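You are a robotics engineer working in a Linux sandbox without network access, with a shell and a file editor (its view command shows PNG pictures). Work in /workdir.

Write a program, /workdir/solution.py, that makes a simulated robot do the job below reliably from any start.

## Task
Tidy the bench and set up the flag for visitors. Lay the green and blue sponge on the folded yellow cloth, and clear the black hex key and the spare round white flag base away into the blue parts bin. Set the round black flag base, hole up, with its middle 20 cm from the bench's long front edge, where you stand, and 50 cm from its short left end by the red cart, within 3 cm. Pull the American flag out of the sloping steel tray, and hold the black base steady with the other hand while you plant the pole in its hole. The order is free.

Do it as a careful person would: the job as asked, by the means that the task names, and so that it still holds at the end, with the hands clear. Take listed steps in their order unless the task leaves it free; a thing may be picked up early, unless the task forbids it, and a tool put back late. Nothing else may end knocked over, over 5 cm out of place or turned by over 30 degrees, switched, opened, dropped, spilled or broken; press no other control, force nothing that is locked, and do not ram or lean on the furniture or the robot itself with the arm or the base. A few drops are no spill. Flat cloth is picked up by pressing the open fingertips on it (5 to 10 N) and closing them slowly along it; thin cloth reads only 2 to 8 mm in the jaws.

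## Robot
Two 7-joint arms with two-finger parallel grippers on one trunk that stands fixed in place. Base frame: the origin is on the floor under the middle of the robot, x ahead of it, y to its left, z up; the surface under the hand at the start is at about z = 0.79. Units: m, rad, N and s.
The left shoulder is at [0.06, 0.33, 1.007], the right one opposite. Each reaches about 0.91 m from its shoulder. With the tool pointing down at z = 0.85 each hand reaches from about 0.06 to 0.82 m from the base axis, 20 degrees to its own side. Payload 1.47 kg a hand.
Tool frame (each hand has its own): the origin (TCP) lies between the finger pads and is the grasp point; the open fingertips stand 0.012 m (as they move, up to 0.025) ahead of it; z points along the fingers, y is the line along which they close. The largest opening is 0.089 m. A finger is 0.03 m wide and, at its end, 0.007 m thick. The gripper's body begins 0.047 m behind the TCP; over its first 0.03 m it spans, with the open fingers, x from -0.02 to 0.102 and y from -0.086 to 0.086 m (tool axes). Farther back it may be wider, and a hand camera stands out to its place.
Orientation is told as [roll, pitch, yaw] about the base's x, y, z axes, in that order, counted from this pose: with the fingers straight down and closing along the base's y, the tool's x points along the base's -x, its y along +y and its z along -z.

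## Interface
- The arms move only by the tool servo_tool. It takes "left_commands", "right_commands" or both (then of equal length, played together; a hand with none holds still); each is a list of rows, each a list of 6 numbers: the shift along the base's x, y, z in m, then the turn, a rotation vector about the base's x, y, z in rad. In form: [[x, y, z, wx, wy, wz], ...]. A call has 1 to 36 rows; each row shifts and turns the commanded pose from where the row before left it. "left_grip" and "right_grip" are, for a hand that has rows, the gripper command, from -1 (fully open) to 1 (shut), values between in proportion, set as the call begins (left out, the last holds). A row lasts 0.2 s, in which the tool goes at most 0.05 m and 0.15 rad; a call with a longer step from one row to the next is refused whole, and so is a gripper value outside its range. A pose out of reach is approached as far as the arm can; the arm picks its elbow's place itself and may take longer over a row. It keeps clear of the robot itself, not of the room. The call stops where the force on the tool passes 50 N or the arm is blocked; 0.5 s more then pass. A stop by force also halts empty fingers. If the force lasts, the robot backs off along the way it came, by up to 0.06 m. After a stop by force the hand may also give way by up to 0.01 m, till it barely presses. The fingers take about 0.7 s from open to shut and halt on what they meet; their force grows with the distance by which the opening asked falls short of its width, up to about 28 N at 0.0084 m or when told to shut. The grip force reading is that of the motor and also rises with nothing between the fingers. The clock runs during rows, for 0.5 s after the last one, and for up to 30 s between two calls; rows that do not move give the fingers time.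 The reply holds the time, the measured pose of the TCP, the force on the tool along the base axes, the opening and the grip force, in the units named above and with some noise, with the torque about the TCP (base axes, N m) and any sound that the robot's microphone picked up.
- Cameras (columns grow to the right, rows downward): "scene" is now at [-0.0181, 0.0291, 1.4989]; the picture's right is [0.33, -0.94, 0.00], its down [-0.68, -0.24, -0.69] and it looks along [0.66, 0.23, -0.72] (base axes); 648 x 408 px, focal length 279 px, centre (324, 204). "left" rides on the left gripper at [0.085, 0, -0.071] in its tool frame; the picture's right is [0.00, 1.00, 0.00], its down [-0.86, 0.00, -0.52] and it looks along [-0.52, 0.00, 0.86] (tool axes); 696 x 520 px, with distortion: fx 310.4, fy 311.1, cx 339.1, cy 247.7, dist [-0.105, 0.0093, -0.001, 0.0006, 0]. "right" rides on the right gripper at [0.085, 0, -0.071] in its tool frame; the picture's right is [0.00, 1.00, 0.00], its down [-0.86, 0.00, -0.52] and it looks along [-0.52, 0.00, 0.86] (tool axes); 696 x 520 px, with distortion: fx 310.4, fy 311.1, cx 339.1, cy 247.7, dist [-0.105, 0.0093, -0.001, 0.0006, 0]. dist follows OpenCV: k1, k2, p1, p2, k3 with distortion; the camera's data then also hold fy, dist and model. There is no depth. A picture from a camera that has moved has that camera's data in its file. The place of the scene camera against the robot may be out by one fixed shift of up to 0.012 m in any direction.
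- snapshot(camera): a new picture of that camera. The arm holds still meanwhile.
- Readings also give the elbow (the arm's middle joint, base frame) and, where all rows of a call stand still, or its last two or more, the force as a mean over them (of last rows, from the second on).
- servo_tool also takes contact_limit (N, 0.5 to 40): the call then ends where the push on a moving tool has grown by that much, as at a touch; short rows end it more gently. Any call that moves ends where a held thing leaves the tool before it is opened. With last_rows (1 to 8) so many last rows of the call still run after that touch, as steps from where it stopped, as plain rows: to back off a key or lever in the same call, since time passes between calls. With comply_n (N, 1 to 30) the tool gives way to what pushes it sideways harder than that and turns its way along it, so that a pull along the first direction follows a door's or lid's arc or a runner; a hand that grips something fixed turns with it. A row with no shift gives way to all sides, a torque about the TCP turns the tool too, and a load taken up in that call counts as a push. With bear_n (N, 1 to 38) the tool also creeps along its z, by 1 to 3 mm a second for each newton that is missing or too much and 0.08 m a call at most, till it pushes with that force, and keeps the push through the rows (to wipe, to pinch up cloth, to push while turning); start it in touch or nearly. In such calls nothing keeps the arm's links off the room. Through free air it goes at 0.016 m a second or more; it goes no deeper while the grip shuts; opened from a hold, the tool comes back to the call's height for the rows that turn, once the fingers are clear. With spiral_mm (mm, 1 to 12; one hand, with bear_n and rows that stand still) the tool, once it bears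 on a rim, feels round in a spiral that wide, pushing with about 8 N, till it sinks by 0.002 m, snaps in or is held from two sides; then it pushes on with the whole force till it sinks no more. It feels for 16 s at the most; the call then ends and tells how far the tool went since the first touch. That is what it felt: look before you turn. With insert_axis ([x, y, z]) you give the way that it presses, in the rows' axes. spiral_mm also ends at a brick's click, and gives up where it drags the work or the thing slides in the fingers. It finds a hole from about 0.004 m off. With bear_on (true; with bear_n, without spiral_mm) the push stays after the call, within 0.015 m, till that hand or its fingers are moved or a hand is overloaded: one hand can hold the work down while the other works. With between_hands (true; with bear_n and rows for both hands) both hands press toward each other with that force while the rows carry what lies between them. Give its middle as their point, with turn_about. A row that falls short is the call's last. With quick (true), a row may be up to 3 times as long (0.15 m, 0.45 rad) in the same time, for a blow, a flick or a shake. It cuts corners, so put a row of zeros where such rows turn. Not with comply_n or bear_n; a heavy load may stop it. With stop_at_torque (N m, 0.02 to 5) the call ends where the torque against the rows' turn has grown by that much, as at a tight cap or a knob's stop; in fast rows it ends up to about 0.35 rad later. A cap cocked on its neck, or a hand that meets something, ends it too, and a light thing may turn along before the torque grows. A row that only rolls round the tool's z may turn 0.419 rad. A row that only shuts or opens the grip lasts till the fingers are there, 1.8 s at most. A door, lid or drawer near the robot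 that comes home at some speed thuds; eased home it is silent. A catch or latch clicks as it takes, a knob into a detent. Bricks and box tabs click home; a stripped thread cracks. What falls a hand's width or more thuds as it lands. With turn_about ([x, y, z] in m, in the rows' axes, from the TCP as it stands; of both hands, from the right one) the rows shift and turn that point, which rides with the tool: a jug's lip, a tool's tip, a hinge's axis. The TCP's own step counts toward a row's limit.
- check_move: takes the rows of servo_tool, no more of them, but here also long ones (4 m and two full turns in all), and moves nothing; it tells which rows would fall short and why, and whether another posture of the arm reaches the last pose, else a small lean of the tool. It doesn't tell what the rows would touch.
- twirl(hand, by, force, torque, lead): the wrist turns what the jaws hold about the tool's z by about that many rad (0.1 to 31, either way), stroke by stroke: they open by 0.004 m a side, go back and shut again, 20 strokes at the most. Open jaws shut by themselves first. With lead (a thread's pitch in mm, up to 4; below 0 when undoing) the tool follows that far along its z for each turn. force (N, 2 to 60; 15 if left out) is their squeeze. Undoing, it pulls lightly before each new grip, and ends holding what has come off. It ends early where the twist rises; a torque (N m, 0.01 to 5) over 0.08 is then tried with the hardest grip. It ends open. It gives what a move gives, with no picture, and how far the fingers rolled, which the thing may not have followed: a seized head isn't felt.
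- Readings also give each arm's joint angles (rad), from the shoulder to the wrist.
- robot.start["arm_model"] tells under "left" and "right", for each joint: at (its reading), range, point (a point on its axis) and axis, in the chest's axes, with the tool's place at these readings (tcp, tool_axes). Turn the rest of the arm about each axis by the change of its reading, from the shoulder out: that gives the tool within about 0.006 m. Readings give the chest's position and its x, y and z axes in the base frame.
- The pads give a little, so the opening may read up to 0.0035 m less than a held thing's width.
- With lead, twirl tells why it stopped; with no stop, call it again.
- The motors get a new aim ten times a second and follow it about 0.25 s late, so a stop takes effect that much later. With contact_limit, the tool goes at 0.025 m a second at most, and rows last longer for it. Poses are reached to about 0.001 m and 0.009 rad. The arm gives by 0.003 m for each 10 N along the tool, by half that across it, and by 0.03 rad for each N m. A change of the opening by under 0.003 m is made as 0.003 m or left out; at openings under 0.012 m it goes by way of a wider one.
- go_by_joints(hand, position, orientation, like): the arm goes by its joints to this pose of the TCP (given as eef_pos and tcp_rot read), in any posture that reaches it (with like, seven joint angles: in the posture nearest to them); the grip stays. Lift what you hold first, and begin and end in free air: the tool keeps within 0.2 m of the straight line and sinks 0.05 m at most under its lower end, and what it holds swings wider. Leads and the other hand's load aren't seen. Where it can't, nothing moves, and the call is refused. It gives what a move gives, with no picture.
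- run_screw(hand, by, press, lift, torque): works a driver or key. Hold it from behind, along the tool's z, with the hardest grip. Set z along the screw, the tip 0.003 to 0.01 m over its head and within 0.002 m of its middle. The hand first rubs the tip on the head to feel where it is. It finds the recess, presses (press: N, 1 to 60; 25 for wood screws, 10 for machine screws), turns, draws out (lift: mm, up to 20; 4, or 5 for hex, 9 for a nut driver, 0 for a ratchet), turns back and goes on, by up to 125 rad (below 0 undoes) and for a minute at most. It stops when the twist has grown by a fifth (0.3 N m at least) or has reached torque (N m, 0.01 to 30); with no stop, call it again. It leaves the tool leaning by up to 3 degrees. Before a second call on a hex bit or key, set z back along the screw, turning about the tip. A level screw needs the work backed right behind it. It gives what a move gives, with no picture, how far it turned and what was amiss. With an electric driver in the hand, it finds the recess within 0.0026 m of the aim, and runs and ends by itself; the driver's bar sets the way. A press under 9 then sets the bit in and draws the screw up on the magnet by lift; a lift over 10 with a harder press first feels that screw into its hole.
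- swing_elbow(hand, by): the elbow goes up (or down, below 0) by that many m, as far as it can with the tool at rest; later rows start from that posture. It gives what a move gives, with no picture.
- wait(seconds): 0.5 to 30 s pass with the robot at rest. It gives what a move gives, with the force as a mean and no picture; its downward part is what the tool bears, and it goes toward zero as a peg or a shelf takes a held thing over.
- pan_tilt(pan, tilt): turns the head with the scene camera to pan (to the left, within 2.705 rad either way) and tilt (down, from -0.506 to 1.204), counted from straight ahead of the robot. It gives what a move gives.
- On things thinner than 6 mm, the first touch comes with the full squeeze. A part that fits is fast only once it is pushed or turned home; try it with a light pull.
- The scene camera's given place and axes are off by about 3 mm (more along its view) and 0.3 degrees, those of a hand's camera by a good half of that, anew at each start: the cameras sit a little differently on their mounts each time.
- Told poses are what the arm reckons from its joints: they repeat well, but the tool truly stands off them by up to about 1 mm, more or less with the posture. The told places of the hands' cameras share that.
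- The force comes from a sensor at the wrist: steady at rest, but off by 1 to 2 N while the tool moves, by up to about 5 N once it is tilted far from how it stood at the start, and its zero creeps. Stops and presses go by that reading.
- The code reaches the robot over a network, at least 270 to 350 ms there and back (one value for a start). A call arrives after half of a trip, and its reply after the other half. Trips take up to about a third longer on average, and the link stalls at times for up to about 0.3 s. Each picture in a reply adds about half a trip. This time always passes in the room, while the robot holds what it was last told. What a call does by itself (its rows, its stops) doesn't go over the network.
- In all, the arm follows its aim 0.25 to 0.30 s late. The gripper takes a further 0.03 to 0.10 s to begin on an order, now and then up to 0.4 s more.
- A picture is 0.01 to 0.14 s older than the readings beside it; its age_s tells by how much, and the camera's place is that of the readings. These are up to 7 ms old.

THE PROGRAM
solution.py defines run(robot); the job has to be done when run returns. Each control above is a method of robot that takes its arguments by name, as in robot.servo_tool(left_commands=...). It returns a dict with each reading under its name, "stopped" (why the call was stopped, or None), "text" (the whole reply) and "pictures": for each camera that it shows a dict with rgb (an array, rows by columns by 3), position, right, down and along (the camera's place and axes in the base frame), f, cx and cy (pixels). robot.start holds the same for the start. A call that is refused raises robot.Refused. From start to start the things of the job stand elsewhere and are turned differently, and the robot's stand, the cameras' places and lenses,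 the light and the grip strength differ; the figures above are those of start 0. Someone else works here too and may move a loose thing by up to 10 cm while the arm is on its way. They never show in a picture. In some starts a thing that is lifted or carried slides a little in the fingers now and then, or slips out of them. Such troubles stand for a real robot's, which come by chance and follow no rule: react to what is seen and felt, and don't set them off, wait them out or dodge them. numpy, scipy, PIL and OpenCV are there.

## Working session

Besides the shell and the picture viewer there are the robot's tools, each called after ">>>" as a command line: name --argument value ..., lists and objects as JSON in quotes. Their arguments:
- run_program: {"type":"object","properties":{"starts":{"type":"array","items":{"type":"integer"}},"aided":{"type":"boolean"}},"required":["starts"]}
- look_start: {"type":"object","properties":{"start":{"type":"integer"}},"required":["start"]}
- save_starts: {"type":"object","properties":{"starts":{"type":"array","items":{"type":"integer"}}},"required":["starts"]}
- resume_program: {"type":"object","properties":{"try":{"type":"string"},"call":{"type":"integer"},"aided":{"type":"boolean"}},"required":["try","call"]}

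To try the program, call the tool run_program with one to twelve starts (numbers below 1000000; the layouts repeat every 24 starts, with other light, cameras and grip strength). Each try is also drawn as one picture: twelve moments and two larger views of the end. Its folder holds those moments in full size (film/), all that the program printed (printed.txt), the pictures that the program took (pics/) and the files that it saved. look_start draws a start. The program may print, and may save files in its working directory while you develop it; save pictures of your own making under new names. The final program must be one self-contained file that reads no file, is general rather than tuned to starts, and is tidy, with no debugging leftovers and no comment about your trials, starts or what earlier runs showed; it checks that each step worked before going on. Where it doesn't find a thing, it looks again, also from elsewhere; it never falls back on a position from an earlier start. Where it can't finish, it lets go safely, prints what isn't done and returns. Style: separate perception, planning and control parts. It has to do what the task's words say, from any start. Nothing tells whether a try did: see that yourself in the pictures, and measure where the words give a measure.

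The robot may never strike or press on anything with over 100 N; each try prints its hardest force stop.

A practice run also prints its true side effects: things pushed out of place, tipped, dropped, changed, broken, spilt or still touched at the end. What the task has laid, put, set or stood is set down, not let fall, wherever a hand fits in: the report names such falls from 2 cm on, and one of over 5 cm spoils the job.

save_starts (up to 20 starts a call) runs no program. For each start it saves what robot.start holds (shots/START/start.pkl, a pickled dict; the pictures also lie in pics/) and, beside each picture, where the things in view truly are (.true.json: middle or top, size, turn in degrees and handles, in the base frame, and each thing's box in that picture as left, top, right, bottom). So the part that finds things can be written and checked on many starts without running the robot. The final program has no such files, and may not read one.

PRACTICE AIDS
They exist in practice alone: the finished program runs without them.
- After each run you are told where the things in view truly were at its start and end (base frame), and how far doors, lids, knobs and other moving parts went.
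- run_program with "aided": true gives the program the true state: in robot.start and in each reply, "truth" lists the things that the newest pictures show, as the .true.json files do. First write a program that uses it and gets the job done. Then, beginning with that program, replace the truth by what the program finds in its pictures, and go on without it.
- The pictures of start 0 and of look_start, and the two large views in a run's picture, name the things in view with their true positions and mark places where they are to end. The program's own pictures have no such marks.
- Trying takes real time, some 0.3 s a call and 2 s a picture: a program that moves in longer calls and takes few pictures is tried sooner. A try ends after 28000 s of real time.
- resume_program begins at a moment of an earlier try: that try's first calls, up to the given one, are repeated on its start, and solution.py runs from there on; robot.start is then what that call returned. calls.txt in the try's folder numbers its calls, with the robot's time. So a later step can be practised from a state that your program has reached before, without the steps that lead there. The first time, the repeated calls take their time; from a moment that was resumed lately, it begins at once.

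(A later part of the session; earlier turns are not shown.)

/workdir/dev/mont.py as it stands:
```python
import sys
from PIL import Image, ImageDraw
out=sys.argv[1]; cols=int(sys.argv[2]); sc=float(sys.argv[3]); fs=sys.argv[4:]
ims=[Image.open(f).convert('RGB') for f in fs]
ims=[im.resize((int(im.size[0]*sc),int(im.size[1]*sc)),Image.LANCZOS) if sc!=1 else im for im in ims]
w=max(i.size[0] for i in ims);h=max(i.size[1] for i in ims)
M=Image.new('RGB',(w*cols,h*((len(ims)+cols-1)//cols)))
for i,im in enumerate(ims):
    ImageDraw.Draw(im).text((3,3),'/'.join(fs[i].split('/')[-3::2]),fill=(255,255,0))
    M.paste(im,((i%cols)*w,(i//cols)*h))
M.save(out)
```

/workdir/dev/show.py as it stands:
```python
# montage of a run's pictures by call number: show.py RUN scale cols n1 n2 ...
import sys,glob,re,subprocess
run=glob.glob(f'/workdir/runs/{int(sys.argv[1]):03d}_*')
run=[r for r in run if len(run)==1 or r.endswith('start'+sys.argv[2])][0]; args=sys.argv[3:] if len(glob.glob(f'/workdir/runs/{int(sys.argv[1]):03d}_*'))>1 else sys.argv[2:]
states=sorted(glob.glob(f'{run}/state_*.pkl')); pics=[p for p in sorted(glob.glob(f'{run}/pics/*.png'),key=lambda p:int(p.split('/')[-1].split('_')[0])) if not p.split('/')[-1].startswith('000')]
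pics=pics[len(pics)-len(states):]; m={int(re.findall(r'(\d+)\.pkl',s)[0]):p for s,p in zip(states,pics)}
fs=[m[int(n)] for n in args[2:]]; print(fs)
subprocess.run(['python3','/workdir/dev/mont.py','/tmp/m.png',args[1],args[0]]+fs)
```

```bash
cd /workdir; python3 dev/sum.py 38 74 75 80 81 82 83
```

```text
===== 74
[  0]no scale; [  6]no scale; [  9]no scale; [  9]sponge/l 0.89; [ 19]sponge low/l 0.31; dn 0.0056; [ 29]key/l 0.08; [ 39]key low/l 3.03; 
  !![ 40]    servo l  p [0.4422 0.STOP stopped in row 24 (left hand): the held thing left the tool; the commanded pose is now the measured one
; 
  !![ 40] PRINT With the hex key: the left hand lost what it held.
; [ 44]key/l 0.52; [ 54]key low/l 2.77; dn -0.0057; [ 63]no key; [ 63]black/l 0.0; [ 71]black low/l 0.1; dn 0.0004; [ 79]white/l 0.3; [ 86]rate white 0.6619881; [ 88]white low/l 1.11; dn 0.0074; [103]pole/l 0.68; [110]steady/r 0.33; [110]plant/l 1.72; [116]no black; [116]rate black 0.4934304; 
  !![120] PRINT With the flag: the pole does not sit in the hand as it should.
; [120]steady/r 0.33; [120]plant/l 1.44; [129]no black; [129]rate black 0.4981340; 
  !![133] PRINT With the flag: the pole does not sit in the hand as it should.
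; [136]flag HIGH/l 1.58; dn 0.0812; [140]flag low/l 0.92; dn 0.0811; [144]flag low/l 0.96; dn 0.0797; [148]flag low/l 0.98; dn 0.0011; [169]pole/l 2.98; [182]steady/r 0.26; [182]plant/l 3.0; 
  !![192] PRINT With the flag: the pole has shifted in the hand.
; [192]steady/r 0.26; [192]plant/l 2.04; taps 3 depth 31; taps 3 depth 31; 
  !![244] PRINT With the flag: the pole did not go into the hole.
; [244]steady/r 0.25; [244]plant/l 2.48; [248]refused; [255]no black; [255]rate black 0.5756475; taps 3 depth 30; taps 3 depth 24; [318]rate white 0.7167614; 
  !![319] PRINT The bench is tidy and the flag stands.

===== 75
[  2]sponge/l 3.47; [ 11]sponge low/l 0.33; dn 0.0095; [ 21]key/l 0.02; [ 31]key low/l 2.85; dn -0.0069; [ 41]ERR key -20. 2.3; [ 41]black/r 0.0; [ 49]rate black 0.7289509; [ 51]black low/r 0.11; 
  !![ 52]    servo r  p [ 0.5289 -STOP stopped in row 21 (right hand): the held thing left the tool; the commanded pose is now the measured one
; 
  !![ 52] PRINT With the black base: the right hand lost what it held.
; [ 56]black/l 0.0; [ 66]black low/l 0.3; dn 0.0003; [ 74]white/l 0.28; [ 82]white low/l 1.03; dn 0.0619; [ 94]white HIGH/l 1.1; 
  !![ 95]    go_by l  p [0.4719 0.STOP stopped (left hand): the held thing left the tool; the commanded pose is now the measured one ['heard: thud']
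; 
  !![ 95] PRINT With the white base: the left hand lost what it held.
; [ 98]no white; [101]no white; [104]ERR bin -7.1 -5.5; [104]no white; [107]no white; [109]no white; [113]no white; [116]no white; [119]no white; [122]no white; [125]no white; [127]no white; [131]no white; [134]no white; [137]no white; [140]no white; [143]no white; [146]no white; [149]no white; [152]no white; [156]no white; [159]no white; [164]pole/l 0.74; [171]steady/r 0.24; [171]plant/l 2.24; 
  !![178]    servo l  p [ 0.5066 -STOP stopped in row 6 (left hand): the held thing left the tool; the commanded pose is now the measured one
; 
  !![178] PRINT With the flag: the left hand lost what it held.
; [186]pole/l 0.07; 
  !![196] PRINT With the flag: the left hand lost what it held.
; [208]pole/l 0.07; [219]flag low/l 1.04; dn 0.0012; [236]pole/l 1.48; [247]steady/r 0.38; [247]plant/l 2.64; taps 3 depth 24; [295]no white; [298]no white; [301]no white; [304]no white; [307]no white; [310]no white; [312]no white; [315]no white; [318]no white; [321]no white; [324]no white; [327]no white; [329]no white; [332]no white; [335]no white; [338]no white; [341]no white; [344]no white; 
  !![345] PRINT Not done: putting the white base in the bin (the white base was not found).

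===== 80
[  2]sponge/r 0.95; [ 11]sponge low/r 0.22; dn 0.0053; [ 22]key/l 1.42; [ 30]rate key 0.100495368; [ 35]black/r 0.0; [ 43]black low/r 0.08; dn -0.0001; [ 57]white/l 0.29; [ 65]white low/l 0.97; dn 0.0088; [ 77]no key; [ 80]no key; [ 83]no key; [ 86]no key; [ 94]pole/l 0.81; [101]steady/r 0.22; [101]plant/l 2.12; taps 5 depth 24; 
  !![153] PRINT Not done: putting the hex key in the bin (no hand can get at the hex key).

===== 81
[  2]sponge/l 2.81; [ 11]sponge low/l 0.32; dn 0.0067; [ 21]key/l 0.06; [ 32]key low/l 2.85; dn -0.0063; [ 42]ERR key -16.2 -5.2; [ 42]black/r 0.0; [ 50]rate black 0.7154784; [ 52]black low/r 0.1; dn 0.0016; [ 60]white/l 0.28; [ 70]white low/l 0.97; dn 0.0084; [ 86]pole/l 0.77; [ 93]steady/r 0.36; [ 93]plant/l 1.91; taps 17 depth 24; 
  !![190] PRINT The bench is tidy and the flag stands.

===== 82
[  0]no white; [  4]no white; [  7]sponge/l 1.66; [ 15]sponge low/l 0.28; dn 0.0069; [ 25]key/l 0.06; [ 31]rate key -0.27939764; [ 33]no key; [ 35]no key; [ 38]ERR bin -7.9 -1.3; [ 38]key/l 0.04; [ 49]key low/l 2.73; dn -0.0006; [ 58]black/r 0.31; [ 66]rate black 0.5149108; [ 68]black low/r 0.27; 
  !![ 69]    servo r  p [ 0.6994 -STOP stopped in row 10 (right hand): the held thing left the tool; the commanded pose is now the measured one
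; 
  !![ 69] PRINT With the black base: the right hand lost what it held.
; [ 73]black/r 0.2; [ 81]black low/r 0.1; dn 0.0; [ 89]white/l 0.47; [ 97]rate white 0.6308163; [ 99]white low/l 1.03; 
  !![100]    servo l  p [0.7567 0.STOP stopped in row 7 (left hand): the held thing left the tool; the commanded pose is now the measured one
; 
  !![100] PRINT With the white base: the left hand lost what it held.
; [104]white/l 0.31; [110]rate white 0.6490436; [112]white low/l 1.01; dn 0.0064; [126]pole/l 0.83; [133]steady/r 0.18; [133]plant/l 3.4; taps 5 depth 24; 
  !![190] PRINT The bench is tidy and the flag stands.

===== 83
[  2]sponge/l 2.23; [ 11]sponge low/l 0.28; dn 0.0079; [ 22]key/r 0.4; [ 30]rate key -0.01300857; [ 32]no key; [ 34]key/r 0.06; [ 44]key low/r 2.88; 
  !![ 45]    servo r  p [ 0.5981 -STOP stopped in row 6 (right hand): the held thing left the tool; the commanded pose is now the measured one
; 
  !![ 45] PRINT With the hex key: the right hand lost what it held.
; [ 49]key/r 0.06; [ 59]key low/r 2.86; dn -0.0068; [ 69]black/l 0.0; [ 77]rate black 0.7062958; [ 79]black low/l 0.21; dn 0.0059; [ 87]white/l 0.57; [ 96]white low/l 1.0; dn 0.009; [111]pole/l 0.77; [118]steady/r 0.19; [118]plant/l 1.47; 
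  !![119]    go_by l  p [0.3968 0.STOP stopped (left hand): the held thing left the tool; the commanded pose is now the measured one ['heard: thud']
; 
  !![119] PRINT With the flag: the left hand lost what it held.
; [132]pole/l 1.94; [142]steady/r 0.2; [142]plant/l 2.95; taps 3 depth 24; 
  !![188] PRINT The bench is tidy and the flag stands.
```

View /workdir/runs/038_start75/film.png

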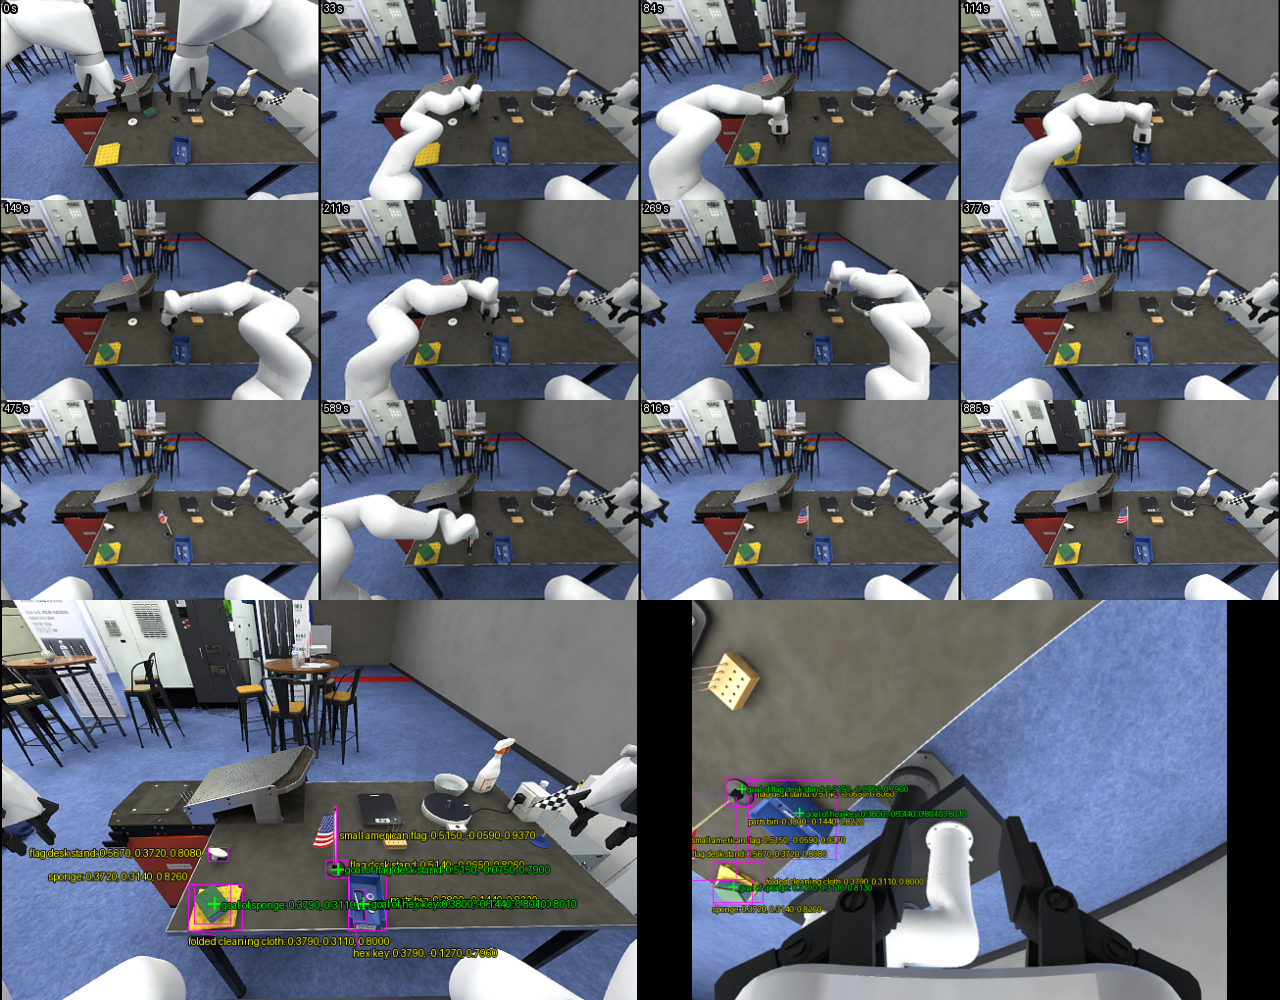

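```bash
cd /workdir; awk -F'[][]' '$2+0>=28 && $2+0<=100' runs/038_start75/log.txt | cut -c1-230; ls runs/038_start75/state_* | tr '\n' ' ' | sed 's#runs/038_start75/state_##g'
```

```text
[ 28]    servo l {'contact_limit': 3} p [0.4555 0.1165 0.8188] w 0.0265 gf 0.0 F [-0.2  0.7  1.1] t 87.1 cpu 19 STOP stopped in row 9 (left hand): the force on the tool changed by as much as was asked; the commanded pose now lies 
[ 29]    servo l  p [0.4555 0.1167 0.8188] w 0.0265 gf 0.1 F [-0.8 -0.9  3.2] t 88.2 cpu 19  
[ 30]    servo l {'left_grip': 1.0} p [0.4554 0.1174 0.8187] w 0.0061 gf 26.9 F [0.1 0.5 2.8] t 90.4 cpu 19  
[ 31]    servo l  p [0.4556 0.1172 0.8295] w 0.0061 gf 26.9 F [-0.3 -0.1 -0.1] t 92.0 cpu 19  
[ 31] route [3 3 3 3 3 3 3 3 3 3 5 6 7 9 9 9 9 9]
[ 31] route ends at [0.74 0.64 0.17 1.31 0.14 1.49 0.68]
[ 31] PLAN key low left  cost 2.85 [ 0.3876 -0.1332  0.8357] z [-0.36  0.07 -0.93] x [ 0.91 -0.17 -0.37] back [0.   0.   0.12] q [ 0.49  0.68  0.58  1.2  -0.08  1.61  0.83]
[ 32]    servo l  p [ 0.3886 -0.1281  0.9086] w 0.0061 gf 27.2 F [0.2 0.3 0.5] t 100.8 cpu 20  
[ 33]    servo l  p [ 0.3868 -0.1348  0.9089] w 0.0061 gf 26.8 F [ 0.   0.2 -0.1] t 101.9 cpu 20  
[ 33] arrived at [0.74 0.65 0.18 1.29 0.13 1.5  0.69]
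[ 34]    snap left
[ 34] rate bin 0.9523527670908553
[ 35]    servo l  p [ 0.3876 -0.1336  0.9085] w 0.0061 gf 27.1 F [ 0.2  0.  -0.1] t 103.8 cpu 20  
[ 36]    servo l {'contact_limit': 4} p [ 0.3876 -0.1329  0.8609] w 0.0061 gf 26.6 F [-0.5  0.2  0.3] t 107.0 cpu 20  
[ 37]    servo l {'contact_limit': 2.5} p [ 0.3878 -0.1333  0.8288] w 0.0061 gf 26.6 F [-0.1  0.5  0.1] t 112.1 cpu 20  
[ 37] set down at -0.0069
[ 38]    servo l {'left_grip': 0.6} p [ 0.3878 -0.1332  0.8289] w 0.018 gf 0.1 F [-0.3  0.2  0.2] t 114.0 cpu 20  
[ 39]    servo l  p [ 0.3874 -0.1331  0.8592] w 0.018 gf 0.0 F [-0.4  0.1  0.1] t 115.6 cpu 20  
[ 40]    servo l  p [ 0.3877 -0.1328  0.9558] w 0.018 gf 0.1 F [-0.1  0.3  0. ] t 117.3 cpu 20  
[ 41]    snap left
[ 41] rate bin 0.9379940038157536
[ 41] seen key [ 0.3571 -0.1297  0.794 ] yaw 352 q 0.80 -1 err [-20.    2.3] tyaw -11.0 tilt 0
[ 41] PLAN black right  cost 0.0 [ 0.6572 -0.1311  0.827 ] z [ 0.  0. -1.] x [0.97 0.26 0.  ] back [0.   0.   0.11] q [ 0.32  0.58  0.    1.32 -0.    1.24  0.06]
[ 42]    go_by l  p [0.534  0.27   1.0818] w 0.018 gf 0.1 F [-0.3  0.2  0.4] t 123.0 cpu 23  
[ 43]    go_by l  p [0.3291 0.5703 1.1572] w 0.018 gf 0.1 F [-0.3  0.1  0.2] t 125.0 cpu 23  
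[ 44]    servo r {'right_grip': -0.12} p [ 0.3295 -0.5701  1.1574] w 0.05 gf 0.0 F [-0.1 -1.  -0.3] t 127.1 cpu 23  
[ 45]    go_by r  p [ 0.6571 -0.133   0.9365] w 0.05 gf 0.1 F [ 0.1 -0.4  0.3] t 130.0 cpu 23  
[ 46]    snap right
[ 46] seen black [ 0.661  -0.1356  0.79  ] yaw 0 q 0.81 None err [ 2.  -1.6] tyaw -98.0 tilt 0
[ 47]    servo r  p [ 0.6615 -0.1332  0.9375] w 0.05 gf 0.1 F [ 0.1 -0.7 -0.1] t 132.7 cpu 23  
[ 48]    servo r {'contact_limit': 4} p [ 0.6609 -0.137   0.828 ] w 0.05 gf 0.1 F [-0.1 -0.4  0. ] t 139.2 cpu 23  
[ 49]    snap right
[ 49] rate black 0.7289509773254395
[ 50]    servo r {'right_grip': 1.0} p [ 0.6609 -0.1368  0.8288] w 0.0231 gf 27.9 F [ 0.3 -0.4  0.2] t 141.9 cpu 24  
[ 51]    servo r  p [ 0.6608 -0.136   0.8406] w 0.0231 gf 27.3 F [-0.1 -0.7 -0.5] t 143.5 cpu 24  
[ 51] route [3 3 3 3 3 3 3 3 3 3 3]
[ 51] route ends at [ 0.42  0.31  0.12  1.97 -0.05  0.86 -0.05]
[ 51] PLAN black low right  cost 0.11 [ 0.5142 -0.0664  0.8288] z [ 0. -0. -1.] x [0.82 0.57 0.  ] back [0.   0.   0.12] q [ 0.53  0.2   0.    1.85 -0.01  1.09 -0.08]
[ 52]    servo r  p [ 0.5289 -0.0728  0.8591] w 0.0 gf 20.3 F [-0.1 -0.5  0. ] t 149.2 cpu 24 STOP stopped in row 21 (right hand): the held thing left the tool; the commanded pose is now the measured one 
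[ 52] PRINT With the black base: the right hand lost what it held.
[ 53]    servo r {'right_grip': 0.55} p [ 0.5289 -0.0726  0.8591] w 0.0201 gf 0.0 F [ 0.2 -0.6 -0.1] t 151.1 cpu 24  
[ 54]    servo r {'contact_limit': 6} p [ 0.5287 -0.073   0.9301] w 0.0201 gf 0.0 F [ 0.3 -0.6 -0.2] t 154.9 cpu 24  
[ 55]    go_by r  p [ 0.5357 -0.0685  1.0571] w 0.0201 gf 0.0 F [ 0.  -0.5  0. ] t 157.5 cpu 25  
[ 56]    snap right
[ 56] seen black [ 0.5492 -0.0821  0.79  ] yaw 0 q 0.81 None err [ 2.2 -1.1] tyaw -82.0 tilt 0
[ 56] PLAN black left  cost 0.0 [ 0.5492 -0.0821  0.827 ] z [ 0.  0. -1.] x [ 0.71 -0.71  0.  ] back [0.   0.   0.11] q [ 0.7   0.62 -0.    1.25  0.    1.26 -0.09]
[ 57]    go_by r  p [ 0.3304 -0.5694  1.1573] w 0.0201 gf 0.0 F [ 0.2 -0.8  0. ] t 163.8 cpu 28  
[ 58]    servo l {'left_grip': -0.12} p [0.3301 0.57   1.1571] w 0.05 gf 0.2 F [0.  0.1 0.4] t 165.8 cpu 28  
[ 59]    go_by l  p [0.4778 0.333  1.1503] w 0.05 gf 0.0 F [-0.5  0.   0.1] t 167.8 cpu 28  
[ 60]    go_by l  p [ 0.5491 -0.0831  0.9364] w 0.05 gf 0.1 F [0.  0.3 0.1] t 169.9 cpu 28  
[ 61]    snap left
[ 61] seen black [ 0.5475 -0.0813  0.79  ] yaw 0 q 0.97 None err [ 0.5 -0.3] tyaw -82.0 tilt 0
[ 62]    servo l  p [ 0.5476 -0.0803  0.9379] w 0.05 gf 0.2 F [-0.2  0.5  0.3] t 171.6 cpu 28  
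[ 63]    servo l {'contact_limit': 4} p [ 0.5475 -0.0803  0.8255] w 0.05 gf 0.0 F [-0.1  0.3  0.6] t 178.1 cpu 28  
[ 64]    snap left
[ 64] rate black 0.8
[ 65]    servo l {'left_grip': 1.0} p [ 0.5476 -0.0805  0.8259] w 0.0255 gf 28.1 F [-0.1  0.3  0.4] t 180.8 cpu 28  
[ 66]    servo l  p [ 0.5475 -0.0799  0.8375] w 0.0255 gf 27.3 F [-0.2  0.3 -0.4] t 182.4 cpu 28  
[ 66] route [3 3 3 3]
[ 66] route ends at [ 0.74  0.55 -0.04  1.61  0.02  0.98  0.26]
[ 66] PLAN black low left  cost 0.3 [ 0.5137 -0.0644  0.8259] z [ 0.  0. -1.] x [ 0.91 -0.42  0.  ] back [0.   0.   0.12] q [ 0.28  0.53  0.57  1.47 -0.29  1.23  0.45]
[ 67]    servo l  p [ 0.5138 -0.0652  0.8559] w 0.0255 gf 28.3 F [ 0.   0.3 -0.3] t 185.4 cpu 29  
[ 67] arrived at [ 0.74  0.55 -0.03  1.62  0.02  0.97  0.27]
[ 68]    servo l  p [ 0.5142 -0.064   0.8564] w 0.0255 gf 27.6 F [ 0.1  0.2 -0.2] t 186.5 cpu 29  
[ 69]    servo l {'contact_limit': 4} p [ 0.5133 -0.0644  0.8503] w 0.0255 gf 27.8 F [-0.1  0.7 -0.1] t 187.7 cpu 29  
[ 70]    servo l {'contact_limit': 2.5} p [ 0.514  -0.0648  0.8262] w 0.0255 gf 28.2 F [0.  0.2 0.8] t 192.6 cpu 29 STOP stopped in row 20 (left hand): the force on the tool changed by as much as was asked; the commanded pose now 
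[ 70] set down at 0.0003
[ 71]    servo l {'left_grip': 0.1} p [ 0.514  -0.0648  0.8262] w 0.0394 gf 0.0 F [-0.1  0.2  0.3] t 194.5 cpu 29  
[ 72]    servo l  p [ 0.5134 -0.0644  0.8559] w 0.0394 gf 0.1 F [-0.1  0.3  0.2] t 196.2 cpu 29  
[ 73]    servo l  p [ 0.5136 -0.0649  0.945 ] w 0.0394 gf 0.1 F [-0.1  0.4 -0.2] t 197.8 cpu 29  
[ 74]    snap left
[ 74] seen black [ 0.5144 -0.066   0.79  ] yaw 0 q 0.94 None err [ 0.4 -1. ] tyaw -62.0 tilt 0
[ 74] PLAN white left  cost 0.28 [0.6343 0.2048 0.8296] z [-0.05  0.2  -0.98] x [ 0.25 -0.94 -0.21] back [0.   0.   0.11] q [ 0.29  0.51 -0.01  1.41 -0.18  1.33 -0.98]
[ 75]    servo l {'left_grip': -0.12} p [ 0.5137 -0.065   0.9454] w 0.0496 gf 0.1 F [-0.2  0.1  0.4] t 210.8 cpu 39  
[ 76]    go_by l  p [0.6348 0.2053 0.9393] w 0.0496 gf 0.1 F [-0.2  0.1  0.5] t 213.3 cpu 39  
[ 77]    snap left
[ 77] seen white [0.6335 0.2047 0.79  ] yaw 0 q 1.00 None err [-0.5  0.7] tyaw 108.0 tilt 0
[ 78]    servo l  p [0.6334 0.2047 0.9401] w 0.0496 gf 0.1 F [-0.4  0.3  0.4] t 215.0 cpu 39  
[ 79]    servo l {'contact_limit': 4} p [0.633  0.2046 0.8306] w 0.0496 gf 0.0 F [0.  0.3 0.7] t 221.4 cpu 39  
[ 80]    snap left
[ 80] rate white 0.7773741017217222
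[ 81]    servo l {'left_grip': 1.0} p [0.6331 0.2046 0.831 ] w 0.018 gf 27.6 F [ 0.1 -0.1  1. ] t 224.0 cpu 40  
[ 82]    servo l  p [0.6326 0.205  0.8436] w 0.018 gf 27.6 F [-0.4  0.  -0.8] t 225.7 cpu 40  
[ 82] route [3 3 3 3 3 3 3 3 3 3 3 3 3 3 3 3 3 3 3 3 3 3 5 6 7 9 9 9 9]
[ 82] route ends at [ 0.84  0.52  0.2   1.45 -0.15  1.39 -0.16]
[ 82] PLAN white low left  cost 1.03 [ 0.3781 -0.1323  0.843 ] z [-0.06  0.2  -0.98] x [ 0.33 -0.92 -0.21] back [0.   0.   0.12] q [ 0.59  0.56  0.57  1.35 -0.32  1.53 -0.07]
[ 83]    servo l  p [0.479  0.0014 0.8599] w 0.0139 gf 27.8 F [-0.4 -0.5 -0.8] t 235.0 cpu 41  
[ 84]    servo l  p [ 0.3777 -0.1322  0.9209] w 0.0139 gf 27.7 F [ 0.  -0.4 -0.4] t 241.3 cpu 41  
[ 84] arrived at [ 0.82  0.52  0.23  1.45 -0.16  1.39 -0.16]
[ 85]    snap left
[ 85] rate bin 0.8766878151944038
[ 86]    servo l  p [ 0.3788 -0.1318  0.9197] w 0.0139 gf 28.1 F [-0.2 -0.2 -0.4] t 243.0 cpu 41  
[ 87]    servo l {'contact_limit': 4} p [ 0.3782 -0.1319  0.9049] w 0.0139 gf 27.6 F [0.  0.2 0.4] t 244.9 cpu 41 STOP stopped in row 6 (left hand): the force on the tool changed by as much as was asked; the commanded pose now lie
[ 87] set down at 0.0619
[ 88]    servo l  p [ 0.377  -0.1326  0.9617] w 0.0139 gf 28.2 F [ 0.1  0.1 -1.1] t 246.2 cpu 41  
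[ 89]    go_by l  p [ 0.3883 -0.1326  0.9565] w 0.0139 gf 27.5 F [ 0.1 -0.2 -0.5] t 248.8 cpu 42  
[ 90]    go_by l  p [0.5351 0.27   1.0827] w 0.0139 gf 28.5 F [ 0.   0.3 -0.1] t 250.6 cpu 42  
[ 91]    go_by l  p [0.3293 0.5707 1.1572] w 0.0133 gf 27.5 F [ 0.2 -0.4 -0.4] t 252.6 cpu 42  
[ 92]    go_by r  p [ 0.3856 -0.1297  1.0709] w 0.0201 gf 0.1 F [ 0.2 -0.3 -0.4] t 255.1 cpu 42  
[ 93]    snap right
[ 93] seen bin [ 0.3827 -0.1471  0.79  ] yaw 174 q 0.94 None err [ 2.7 -3.1] tyaw -96.0 tilt 0
[ 94]    go_by r  p [ 0.3285 -0.5721  1.1559] w 0.0201 gf 0.0 F [-0.3 -0.6 -1.1] t 258.1 cpu 42  
[ 94] PLAN white HIGH left  cost 1.1 [ 0.3784 -0.1468  0.843 ] z [-0.08  0.19 -0.98] x [ 0.4  -0.89 -0.21] back [0.   0.   0.12] q [ 0.63  0.61  0.56  1.26 -0.32  1.56  0.02]
[ 95]    go_by l  p [0.4719 0.4353 1.1192] w 0.0 gf 22.5 F [ 3.3 -7.8 -2.3] t 259.7 cpu 42 STOP stopped (left hand): the held thing left the tool; the commanded pose is now the measured one ['heard: thud']
[ 95] PRINT With the white base: the left hand lost what it held.
[ 96]    servo l {'left_grip': 0.55} p [0.4657 0.4503 1.1235] w 0.0201 gf 0.1 F [-0.2  0.   0.4] t 261.5 cpu 42  
[ 97]    go_by l  p [0.4798 0.4351 1.058 ] w 0.0201 gf 0.0 F [-0.1  0.1  0. ] t 263.6 cpu 43  
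[ 98]    snap left
[ 98] seen white None
[ 99]    go_by l  p [0.3292 0.5698 1.1572] w 0.0201 gf 0.0 F [-0.1 -0.5  0.1] t 266.7 cpu 44  
[100]    go_by r  p [ 0.7171 -0.2424  0.9693] w 0.0201 gf 0.2 F [-0.2 -0.5 -0.8] t 268.7 cpu 44  
006.pkl 009.pkl 014.pkl 021.pkl 024.pkl 027.pkl 034.pkl 041.pkl 046.pkl 049.pkl 056.pkl 061.pkl 064.pkl 074.pkl 077.pkl 080.pkl 085.pkl 093.pkl 098.pkl 101.pkl 104.pkl 107.pkl 109.pkl 113.pkl 116.pkl 119.pkl 122.pkl 125.pkl 127.pkl 131.pkl 134.pkl 137.pkl 140.pkl 143.pkl 146.pkl 149.pkl 152.pkl 156.pkl 159.pkl 162.pkl 164.pkl 167.pkl 177.pkl 183.pkl 186.pkl 190.pkl 202.pkl 205.pkl 208.pkl 213.pkl 230.pkl 233.pkl 236.pkl 240.pkl 253.pkl 255.pkl 256.pkl 259.pkl 261.pkl 264.pkl 265.pkl 285.pkl 289.pkl 292.pkl 295.pkl 298.pkl 301.pkl 304.pkl 307.pkl 310.pkl 312.pkl 315.pkl 318.pkl 321.pkl 324.pkl 327.pkl 329.pkl 332.pkl 335.pkl 338.pkl 341.pkl 344.pkl 
```

```bash
cd /workdir; python3 dev/show.py 38 75 1 2 80 85 93 98; grep -h "white low" -A3 runs/03[128]_*/log.txt | grep servo | awk '{print $0}' | sed -E 's/.* w ([0-9.]+) .*/\1/' | tr '\n' ' '
```

```text
['/workdir/runs/038_start75/pics/104_left.png', '/workdir/runs/038_start75/pics/111_left.png', '/workdir/runs/038_start75/pics/120_right.png', '/workdir/runs/038_start75/pics/125_left.png']
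0.0248 0.0248 0.018 0.018 0.018 0.0239 0.0239 0.0176 0.0176 0.0 0.02 0.0236 0.0248 0.0248 0.0175 0.0175 0.018 0.018 0.0181 0.017 0.0235 0.0235 0.0 0.0199 0.0249 0.0249 0.0184 0.0184 0.018 0.018 0.024 0.024 0.018 0.018 0.0239 0.0239 0.0179 0.0179 0.018 0.018 0.018 0.0 0.02 0.0235 0.0235 0.0176 0.0176 0.0241 0.0227 0.018 0.018 0.018 0.018 0.0244 0.0244 0.0167 0.0167 0.0184 0.0184 0.0184 0.0237 0.0237 0.0139 0.0139 0.0252 0.0252 0.0184 0.0184 0.0181 0.0181 0.0183 0.0171 0.0185 0.0185 0.0239 0.0239 0.0 0.02 0.0237 0.0237 0.018 0.018 
```

View /tmp/m.png

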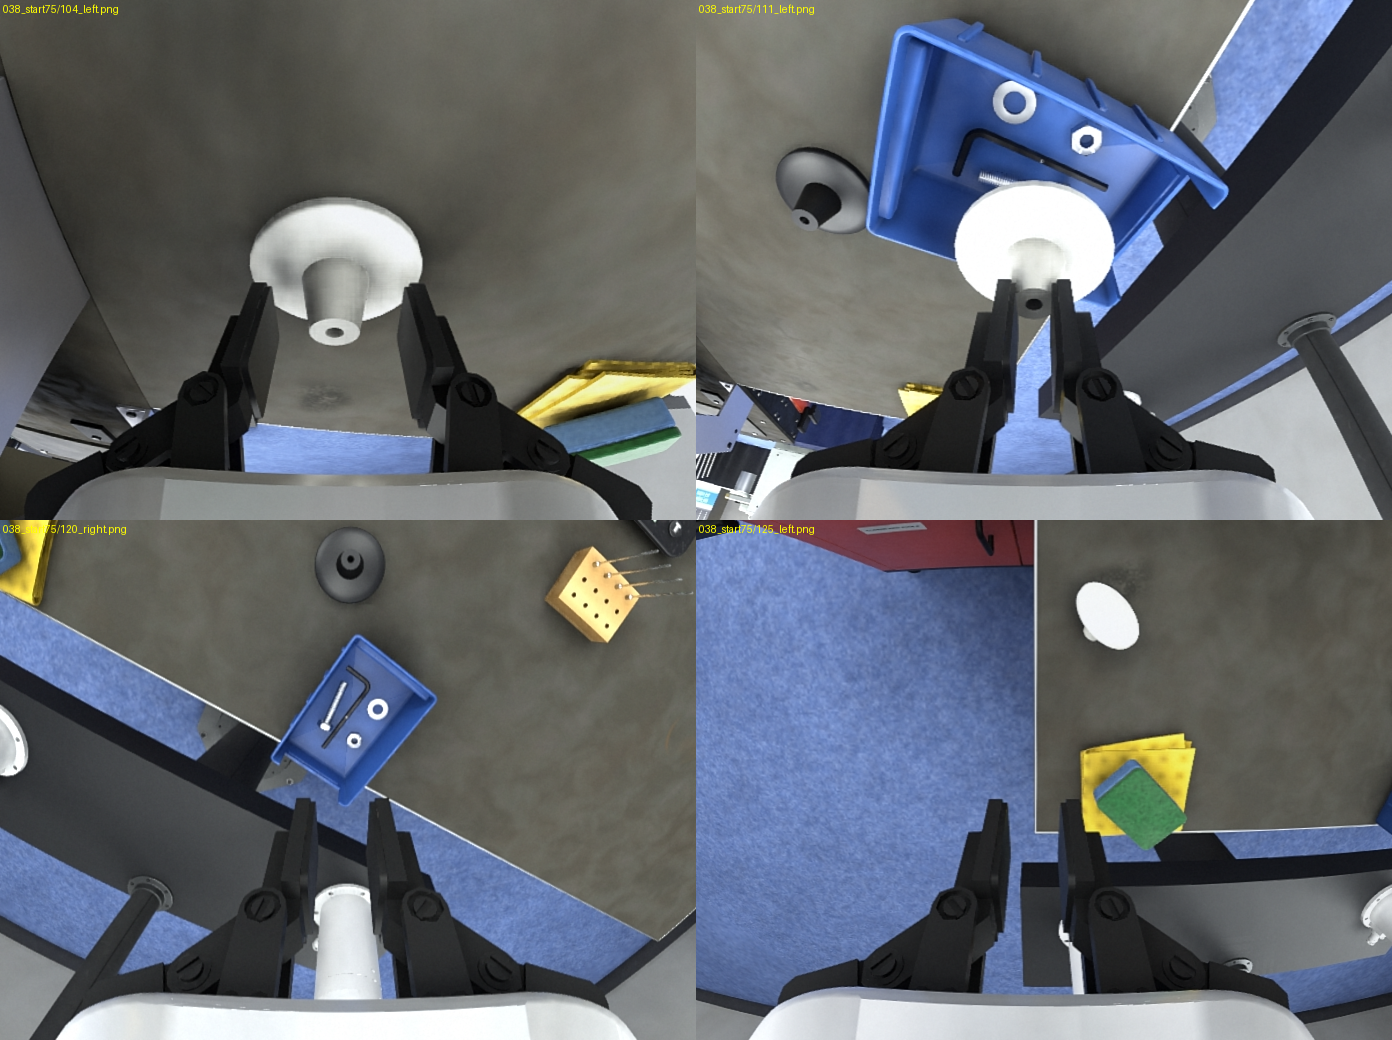

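```bash
cd /workdir; awk -F'[][]' '$2+0>=103 && $2+0<=300' runs/038_start74/log.txt | grep -vE "route|snap|stripes|fallen fit" | sed -E 's/ t [0-9.]+ cpu [0-9]+//; s/STOP stopped in (row [0-9]+).*changed by as much.*/TOUCH \1/; s/ x \[[^]]*\] back \[[^]]*\]//' | cut -c1-200 | head -120
```

```text
[103] pole line rival 0.0118 0.073 0.63 seen 0.115 off -0.0145 slope -0.012
[103] pole in tray [0.6777 0.4464 0.948 ] [-0.0043  0.2473  0.9689] centre [0.6771 0.4808 1.0827] truth ([0.678, 0.482, 1.081], 15) [0.411, 0.231, 0.797]
[103] PLAN pole left  cost 0.68 [0.6693 0.475  1.0515] z [ 0.72 -0.35 -0.6 ] q [-0.46 -0.02 -0.05  2.02  1.08  0.84  1.83]
[104]    servo l {'left_grip': 0.24} p [0.5377 0.4971 1.1282] w 0.0345 gf 0.1 F [ 0.3  0.3 -0.2]  
[105]    go_by l  p [0.6107 0.5035 1.0763] w 0.0345 gf 0.0 F [-0.2  0.8 -0.5]  
[106] pole line rival 0.0 0.0671 0.67 seen 0.1 off -0.0002 slope 0.001
[107]    servo l {'contact_limit': 3} p [0.6701 0.4749 1.0509] w 0.0345 gf 0.0 F [ 0.1  0.8 -0.4]  
[108]    servo l {'left_grip': 1.0} p [0.6698 0.4752 1.051 ] w 0.0048 gf 23.3 F [ 0.   1.2 -0.3]  
[109]    servo l {'contact_limit': 12} p [0.6694 0.4901 1.1096] w 0.0048 gf 24.2 F [-0.4  0.5 -0.2]  
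[110]    servo l  p [0.54   0.4907 1.1092] w 0.0048 gf 24.4 F [ 0.2  0.6 -0.5]  
[110] PLAN steady right  cost 0.33 [0.4121 0.2297 0.837 ] z [ 0.25  0.69 -0.68] q [ 0.12  0.4   0.96  2.27  0.5  -0.19  2.3 ]
[110] PLAN plant left  cost 1.72 [0.4097 0.2396 0.904 ] z [ 0.37 -0.64 -0.67] q [-0.32 -0.73 -0.15  2.78  0.82  1.16  1.28]
[111]    go_by l  p [0.3673 0.3136 0.9889] w 0.0048 gf 24.1 F [ 0.5  0.5 -0.4]  
[112]    servo r {'right_grip': -0.03} p [ 0.3295 -0.5698  1.1567] w 0.0455 gf 0.1 F [-0.1  0.1  0.2]  
[113]    go_by r  p [ 0.4237 -0.4107  1.2335] w 0.0455 gf 0.0 F [-0.1 -0.4  0.6]  
[114]    go_by r  p [ 0.5818 -0.0915  1.0447] w 0.0455 gf 0.1 F [ 0.3 -0.4  0.2]  
[115]    go_by r  p [0.3924 0.1771 0.9169] w 0.0455 gf 0.1 F [1.2 0.  0.1]  
[116] seen black None
[116] rate black 0.493430495262146
[117]    servo l  p [0.4102 0.2394 0.9889] w 0.0039 gf 23.2 F [-0.2  0.4 -0.2]  
[119] pole line rival 0.0212 0.0338 0.51 seen 0.066 off -0.0051 slope 0.052
[119] pole line rival 0.0 0.002 0.03 seen 0.065 off -0.0268 slope 0.002
[119] pole held [0.4136 0.2323 0.8819] [-0.0003  0.0001  1.    ] centre [0.4136 0.2323 1.0209] truth ([0.409, 0.241, 0.995], 52) [0.411, 0.231, 0.797]
[120]    servo l  p [0.4103 0.2396 0.9893] w 0.0039 gf 23.6 F [ 0.   0.3 -0.5]  
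[120] PRINT With the flag: the pole does not sit in the hand as it should.
[120] PLAN steady right  cost 0.33 [0.4121 0.2297 0.837 ] z [ 0.25  0.69 -0.68] q [ 0.12  0.4   0.96  2.27  0.5  -0.19  2.3 ]
[120] PLAN plant left  cost 1.44 [0.4097 0.2396 0.904 ] z [ 0.37 -0.64 -0.67] q [-0.38 -0.73 -0.1   2.77  0.84  1.19  1.25]
[121]    go_by r  p [ 0.5452 -0.1244  1.0537] w 0.0455 gf 0.1 F [ 0.2 -0.2  0.3]  
[122]    go_by r  p [ 0.3061 -0.386   1.2335] w 0.0455 gf 0.1 F [-0.3 -0.5  0.3]  
[123]    go_by r  p [ 0.3295 -0.5694  1.1567] w 0.0455 gf 0.0 F [-0.4  0.   0.6]  
[124]    go_by l  p [0.3672 0.3136 0.9895] w 0.0039 gf 23.5 F [ 0.3  0.  -0.2]  
[125]    servo r {'right_grip': -0.03} p [ 0.3294 -0.569   1.1568] w 0.0455 gf 0.1 F [-0.2  0.1  0.5]  
[126]    go_by r  p [ 0.423  -0.4105  1.234 ] w 0.0455 gf 0.0 F [-0.3 -0.1  0.6]  
[127]    go_by r  p [ 0.5817 -0.0908  1.0441] w 0.0455 gf 0.1 F [ 0.5 -0.4  0.6]  
[128]    go_by r  p [0.3932 0.1774 0.917 ] w 0.0455 gf 0.1 F [1.4 0.1 0.2]  
[129] seen black None
[129] rate black 0.4981340765953064
[130]    servo l  p [0.4103 0.2389 0.9894] w 0.0039 gf 23.5 F [-0.1  0.  -0.2]  
[132] pole line rival 0.0181 0.0333 0.5 seen 0.066 off -0.0052 slope 0.051
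[132] pole line rival 0.0 0.0025 0.04 seen 0.063 off -0.0268 slope 0.002
[132] pole held [0.4137 0.2318 0.8824] [-0.0003  0.0001  1.    ] centre [0.4136 0.2318 1.0214] truth ([0.409, 0.241, 0.995], 52) [0.411, 0.231, 0.797]
[133]    servo l  p [0.4101 0.2392 0.9892] w 0.0039 gf 23.5 F [-0.2  0.1 -0.2]  
[133] PRINT With the flag: the pole does not sit in the hand as it should.
[134]    go_by r  p [ 0.5406 -0.0203  1.0926] w 0.0455 gf 0.0 F [ 0.8 -0.2  0.4]  
[135]    go_by r  p [ 0.3835 -0.2509  1.298 ] w 0.0455 gf 0.1 F [-0.2  0.1  0.5]  
[136]    go_by r  p [ 0.3298 -0.5692  1.1568] w 0.0455 gf 0.0 F [0.  0.1 0.4]  
[136] PLAN flag HIGH left  cost 1.58 [0.3811 0.0211 0.8182] z [-0.34 -0.58 -0.74] q [ 0.56 -0.   -0.12  2.24  0.83  1.14 -2.12]
[137]    go_by l  p [0.3817 0.0214 0.9383] w 0.0039 gf 23.6 F [-0.2  0.4 -0.3]  
[138]    servo l  p [0.3814 0.0202 0.9383] w 0.0039 gf 24.6 F [-0.1  0.6 -0.2]  
[139]    servo l {'contact_limit': 4} p [0.3809 0.0209 0.8994] w 0.0039 gf 23.5 F [-0.2  0.4 -0.2] TOUCH row 12
[139] set down at 0.0812
[140]    servo l  p [0.381  0.0211 0.9383] w 0.0039 gf 23.8 F [-0.1  0.4 -0.3]  
[140] PLAN flag low left  cost 0.92 [ 0.3509 -0.0088  0.8182] z [-0.34 -0.58 -0.74] q [ 0.68 -0.04 -0.13  2.3   0.87  1.06 -2.06]
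[141]    servo l  p [ 0.3506 -0.0091  0.9085] w 0.0039 gf 23.8 F [-0.2  0.5 -0.3]  
[141] arrived at [ 0.58  0.01 -0.02  2.32  0.9   1.01 -2.12]
[142]    servo l  p [ 0.3506 -0.0088  0.9085] w 0.0039 gf 23.6 F [-0.1  0.4 -0.3]  
[143]    servo l {'contact_limit': 4} p [ 0.3508 -0.0085  0.8993] w 0.0039 gf 23.6 F [-0.1  0.4 -0.1] TOUCH row 4
[143] set down at 0.0811
[144]    servo l  p [ 0.3515 -0.0086  0.9383] w 0.0039 gf 23.7 F [ 0.2  0.2 -0.7]  
[144] PLAN flag low left  cost 0.96 [0.3211 0.0213 0.8182] z [-0.34 -0.58 -0.74] q [ 0.74 -0.18 -0.21  2.44  0.83  1.05 -2.06]
[145]    servo l  p [0.3203 0.0214 0.9081] w 0.0039 gf 23.2 F [-0.3  0.3 -0.2]  
[145] arrived at [ 0.56 -0.12 -0.02  2.47  0.9   1.02 -2.16]
[146]    servo l  p [0.3215 0.0209 0.9088] w 0.0039 gf 23.6 F [-0.2  0.1 -0.4]  
[147]    servo l {'contact_limit': 4} p [0.3219 0.021  0.8979] w 0.0039 gf 23.7 F [-0.3  0.6  0.1] TOUCH row 4
[147] set down at 0.0797
[148]    servo l  p [0.32   0.0216 0.9387] w 0.0039 gf 23.7 F [-0.5  0.  -0.6]  
[148] PLAN flag low left  cost 0.98 [0.354  0.0489 0.8182] z [-0.58 -0.34 -0.74] q [ 0.53  0.13 -0.09  2.05  0.59  1.47 -2.41]
[149]    servo l  p [0.3541 0.0491 0.8485] w 0.0039 gf 23.5 F [-0.7 -0.2  0.6]  
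[149] arrived at [ 0.5   0.27 -0.05  2.13  0.64  1.27 -2.54]
[150]    servo l  p [0.3541 0.0481 0.8483] w 0.0039 gf 23.9 F [0.2 0.2 0. ]  
[151]    servo l {'contact_limit': 4} p [0.3544 0.0493 0.8444] w 0.0039 gf 23.5 F [-0.9 -0.9  1.8]  
[152]    servo l {'contact_limit': 2.5} p [0.3542 0.0494 0.8193] w 0.0039 gf 23.5 F [-0.1  0.1  0.6] TOUCH row 19
[152] set down at 0.0011
[153]    servo l {'left_grip': 0.6} p [0.3544 0.0494 0.8197] w 0.0179 gf 0.0 F [ 0.1 -0.2  1.6]  
[154]    servo l  p [0.3538 0.049  0.8495] w 0.0179 gf 0.0 F [-0.2  0.1 -0.5]  
[155]    servo l  p [0.3543 0.0494 0.938 ] w 0.0179 gf 0.1 F [-0.1  0.  -0.6]  
[156]    go_by l  p [0.2939 0.1622 1.098 ] w 0.0179 gf 0.0 F [-0.2  0.2 -0.5]  
[158]    go_by l  p [0.3295 0.5708 1.1567] w 0.0179 gf 0.1 F [ 0.5 -0.4 -0.6]  
[159]    go_by r  p [ 0.3396 -0.415   1.2302] w 0.0455 gf 0.0 F [-0.4  0.1  0.3]  
[160]    go_by r  p [0.3329 0.0731 1.1544] w 0.0455 gf 0.1 F [0.1 0.2 0.3]  
[161] pole fallen [ 0.5429 -0.0719  0.7794] [-0.4823  0.7231  0.4945] centre [0.4758 0.0286 0.8482] truth ([0.354, 0.048, 0.793], 90) [0.411, 0.231, 0.797]
[162]    go_by r  p [ 0.3405 -0.4142  1.2305] w 0.0455 gf 0.0 F [-0.5 -0.1  0.4]  
[163]    go_by r  p [ 0.3294 -0.57    1.1562] w 0.0455 gf 0.0 F [0.  0.  0.7]  
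[164]    go_by l  p [0.3416 0.0056 1.1339] w 0.0179 gf 0.1 F [-0.1  0.2 -0.2]  
[165] pole fallen [ 0.2326 -0.0184  0.7874] [ 0.8831  0.4691 -0.0023] centre [0.3554 0.0468 0.7871] truth ([0.354, 0.048, 0.793], 90) [0.411, 0.231, 0.797]
[166]    go_by l  p [0.3292 0.5703 1.1573] w 0.0179 gf 0.1 F [-0.1  0.3 -0.4]  
[167]    go_by r  p [ 0.3454 -0.4243  1.2252] w 0.0455 gf 0.1 F [-0.3 -0.3  0.3]  
[168]    go_by r  p [0.3828 0.0755 1.1293] w 0.0455 gf 0.1 F [0.  0.  0.4]  
[169] pole fallen [ 0.2296 -0.0201  0.7874] [ 0.8831  0.4691 -0.0023] centre [0.3523 0.0451 0.7871] truth ([0.354, 0.048, 0.793], 90) [0.411, 0.231, 0.797]
[169] PLAN pole left  cost 2.98 [0.3249 0.0306 0.8195] z [-0.59 -0.31 -0.74] q [ 0.61  0.1  -0.1   2.11  0.61  1.42 -2.4 ]
[170]    go_by r  p [ 0.3465 -0.4235  1.2251] w 0.0455 gf 0.1 F [-0.2 -0.2  0.4]  
[171]    go_by r  p [ 0.3304 -0.5696  1.1565] w 0.0455 gf 0.0 F [0.1 0.1 0.5]  
[172]    servo l {'left_grip': 0.42} p [0.3301 0.5701 1.1569] w 0.026 gf 0.1 F [ 0.1  0.4 -0.7]  
[173]    go_by l  p [0.4486 0.2975 1.0363] w 0.026 gf 0.1 F [ 0.1  0.4 -0.3]  
[174]    go_by l  p [0.3245 0.03   0.929 ] w 0.026 gf 0.0 F [-0.3  0.4 -0.5]  
[175] pole line rival 0.0 0.0482 0.42 seen 0.115 off -0.0016 slope 0.005
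[176]    servo l  p [0.3261 0.0295 0.9299] w 0.026 gf 0.0 F [ 0.   0.2 -0.6]  
[177]    servo l {'contact_limit': 4} p [0.3261 0.0301 0.825 ] w 0.026 gf 0.0 F [-0.2 -0.1 -0.4]  
[178]    servo l {'contact_limit': 3} p [0.3268 0.0292 0.8195] w 0.026 gf 0.1 F [0.1 0.  0.5] TOUCH row 7
[179]    servo l  p [0.327  0.0291 0.8194] w 0.026 gf 0.1 F [0.  0.2 2.5]  
[180]    servo l {'left_grip': 1.0} p [0.3265 0.0295 0.8191] w 0.0048 gf 2.8 F [-0.3  0.7  2.9]  
[181]    servo l {'contact_limit': 10} p [0.3264 0.03   0.8682] w 0.0048 gf 3.4 F [ 0.   0.2 -0.7]  
[182]    servo l {'contact_limit': 6} p [0.3264 0.0299 0.9303] w 0.0048 gf 3.0 F [-0.5  0.6 -0.5]  
[182] PLAN steady right  cost 0.26 [0.4154 0.2306 0.837 ] z [-0.56  0.47 -0.68] q [0.3  0.94 0.66 1.13 0.31 1.31 1.36]
[182] PLAN plant left  cost 3.0 [0.3928 0.2079 0.9058] z [ 0.48  0.57 -0.67] q [ 1.21 -0.3  -0.1   2.41 -0.78  1.49 -0.9 ]
[183]    go_by l  p [0.3381 0.1429 0.9908] w 0.0048 gf 3.0 F [-0.2  0.7 -0.6]  
[184]    servo r {'right_grip': -0.03} p [ 0.3303 -0.5694  1.1568] w 0.0455 gf 0.0 F [-0.2 -0.3  0.3]  
[185]    go_by r  p [ 0.2854 -0.3898  1.2649] w 0.0455 gf 0.1 F [0.1 0.  0.1]  
[186]    go_by r  p [ 0.5243 -0.157   1.1177] w 0.0455 gf 0.1 F [0.6 0.3 0.2]  
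[187]    go_by r  p [0.4573 0.1948 0.9183] w 0.0455 gf 0.1 F [2.  1.  0.3]  
[188] seen black [0.4106 0.2326 0.79  ] yaw 0 q 0.63 None err [-0.4  1.6] tyaw -164.0 tilt 0
[189]    servo l  p [0.3923 0.2078 0.9902] w 0.0048 gf 3.6 F [ 0.   0.4 -0.7]  
[191] pole line rival 0.001 0.0411 0.62 seen 0.066 off -0.0028 slope -0.006
[191] pole line rival 0.0 0.0411 0.62 seen 0.066 off 0.0141 slope -0.028
[191] tip 0.78 0.0005 00000000000000000000000000000000000005877777777777777777777777777777777777
[191] pole held [0.4053 0.2197 0.8827] [0.0187 0.0164 0.9997] centre [0.408  0.222  1.0217] truth ([0.405, 0.223, 1.019], 1) [0.411, 0.231, 0.797]
[192]    servo l  p [0.3926 0.2077 0.9918] w 0.0048 gf 3.6 F [-0.1  0.3 -0.3]  
[192] PRINT With the flag: the pole has shifted in the hand.
[192] PLAN steady right  cost 0.26 [0.4154 0.2306 0.837 ] z [-0.56  0.47 -0.68] q [0.3  0.94 0.66 1.13 0.31 1.31 1.36]
[192] PLAN plant left  cost 2.04 [0.3981 0.2188 0.904 ] z [ 0.49  0.58 -0.65] q [ 1.17 -0.31 -0.08  2.44 -0.8   1.48 -0.89]
```

```bash
cd /workdir; python3 dev/show.py 38 74 1 2 116 118 119 191; grep -E "w 0\.00[0-9]+ gf [0-9]" runs/03[128]_*/log.txt | grep -E " (servo|go_by) l" | awk '{split($1,a,":"); for(i=1;i<=NF;i++) if($i=="w") w=$(i+1); if (a[1]==f && w>0.002 && pw>0.002 && (w-pw>0.0004||pw-w>0.0004) && pw<0.0053 && w<0.0053) print a[1], $1,$2, pw, w; f=a[1]; pw=w}' | head -30
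```

```text
['/workdir/runs/038_start74/pics/146_right.png', '/workdir/runs/038_start74/pics/148_left.png', '/workdir/runs/038_start74/pics/149_right.png', '/workdir/runs/038_start74/pics/230_right.png']
runs/031_start34/log.txt runs/031_start34/log.txt:[ 99] 0.0051 0.0047
runs/038_start74/log.txt runs/038_start74/log.txt:[117] servo 0.0048 0.0039
runs/038_start74/log.txt runs/038_start74/log.txt:[180] servo 0.0039 0.0048
```

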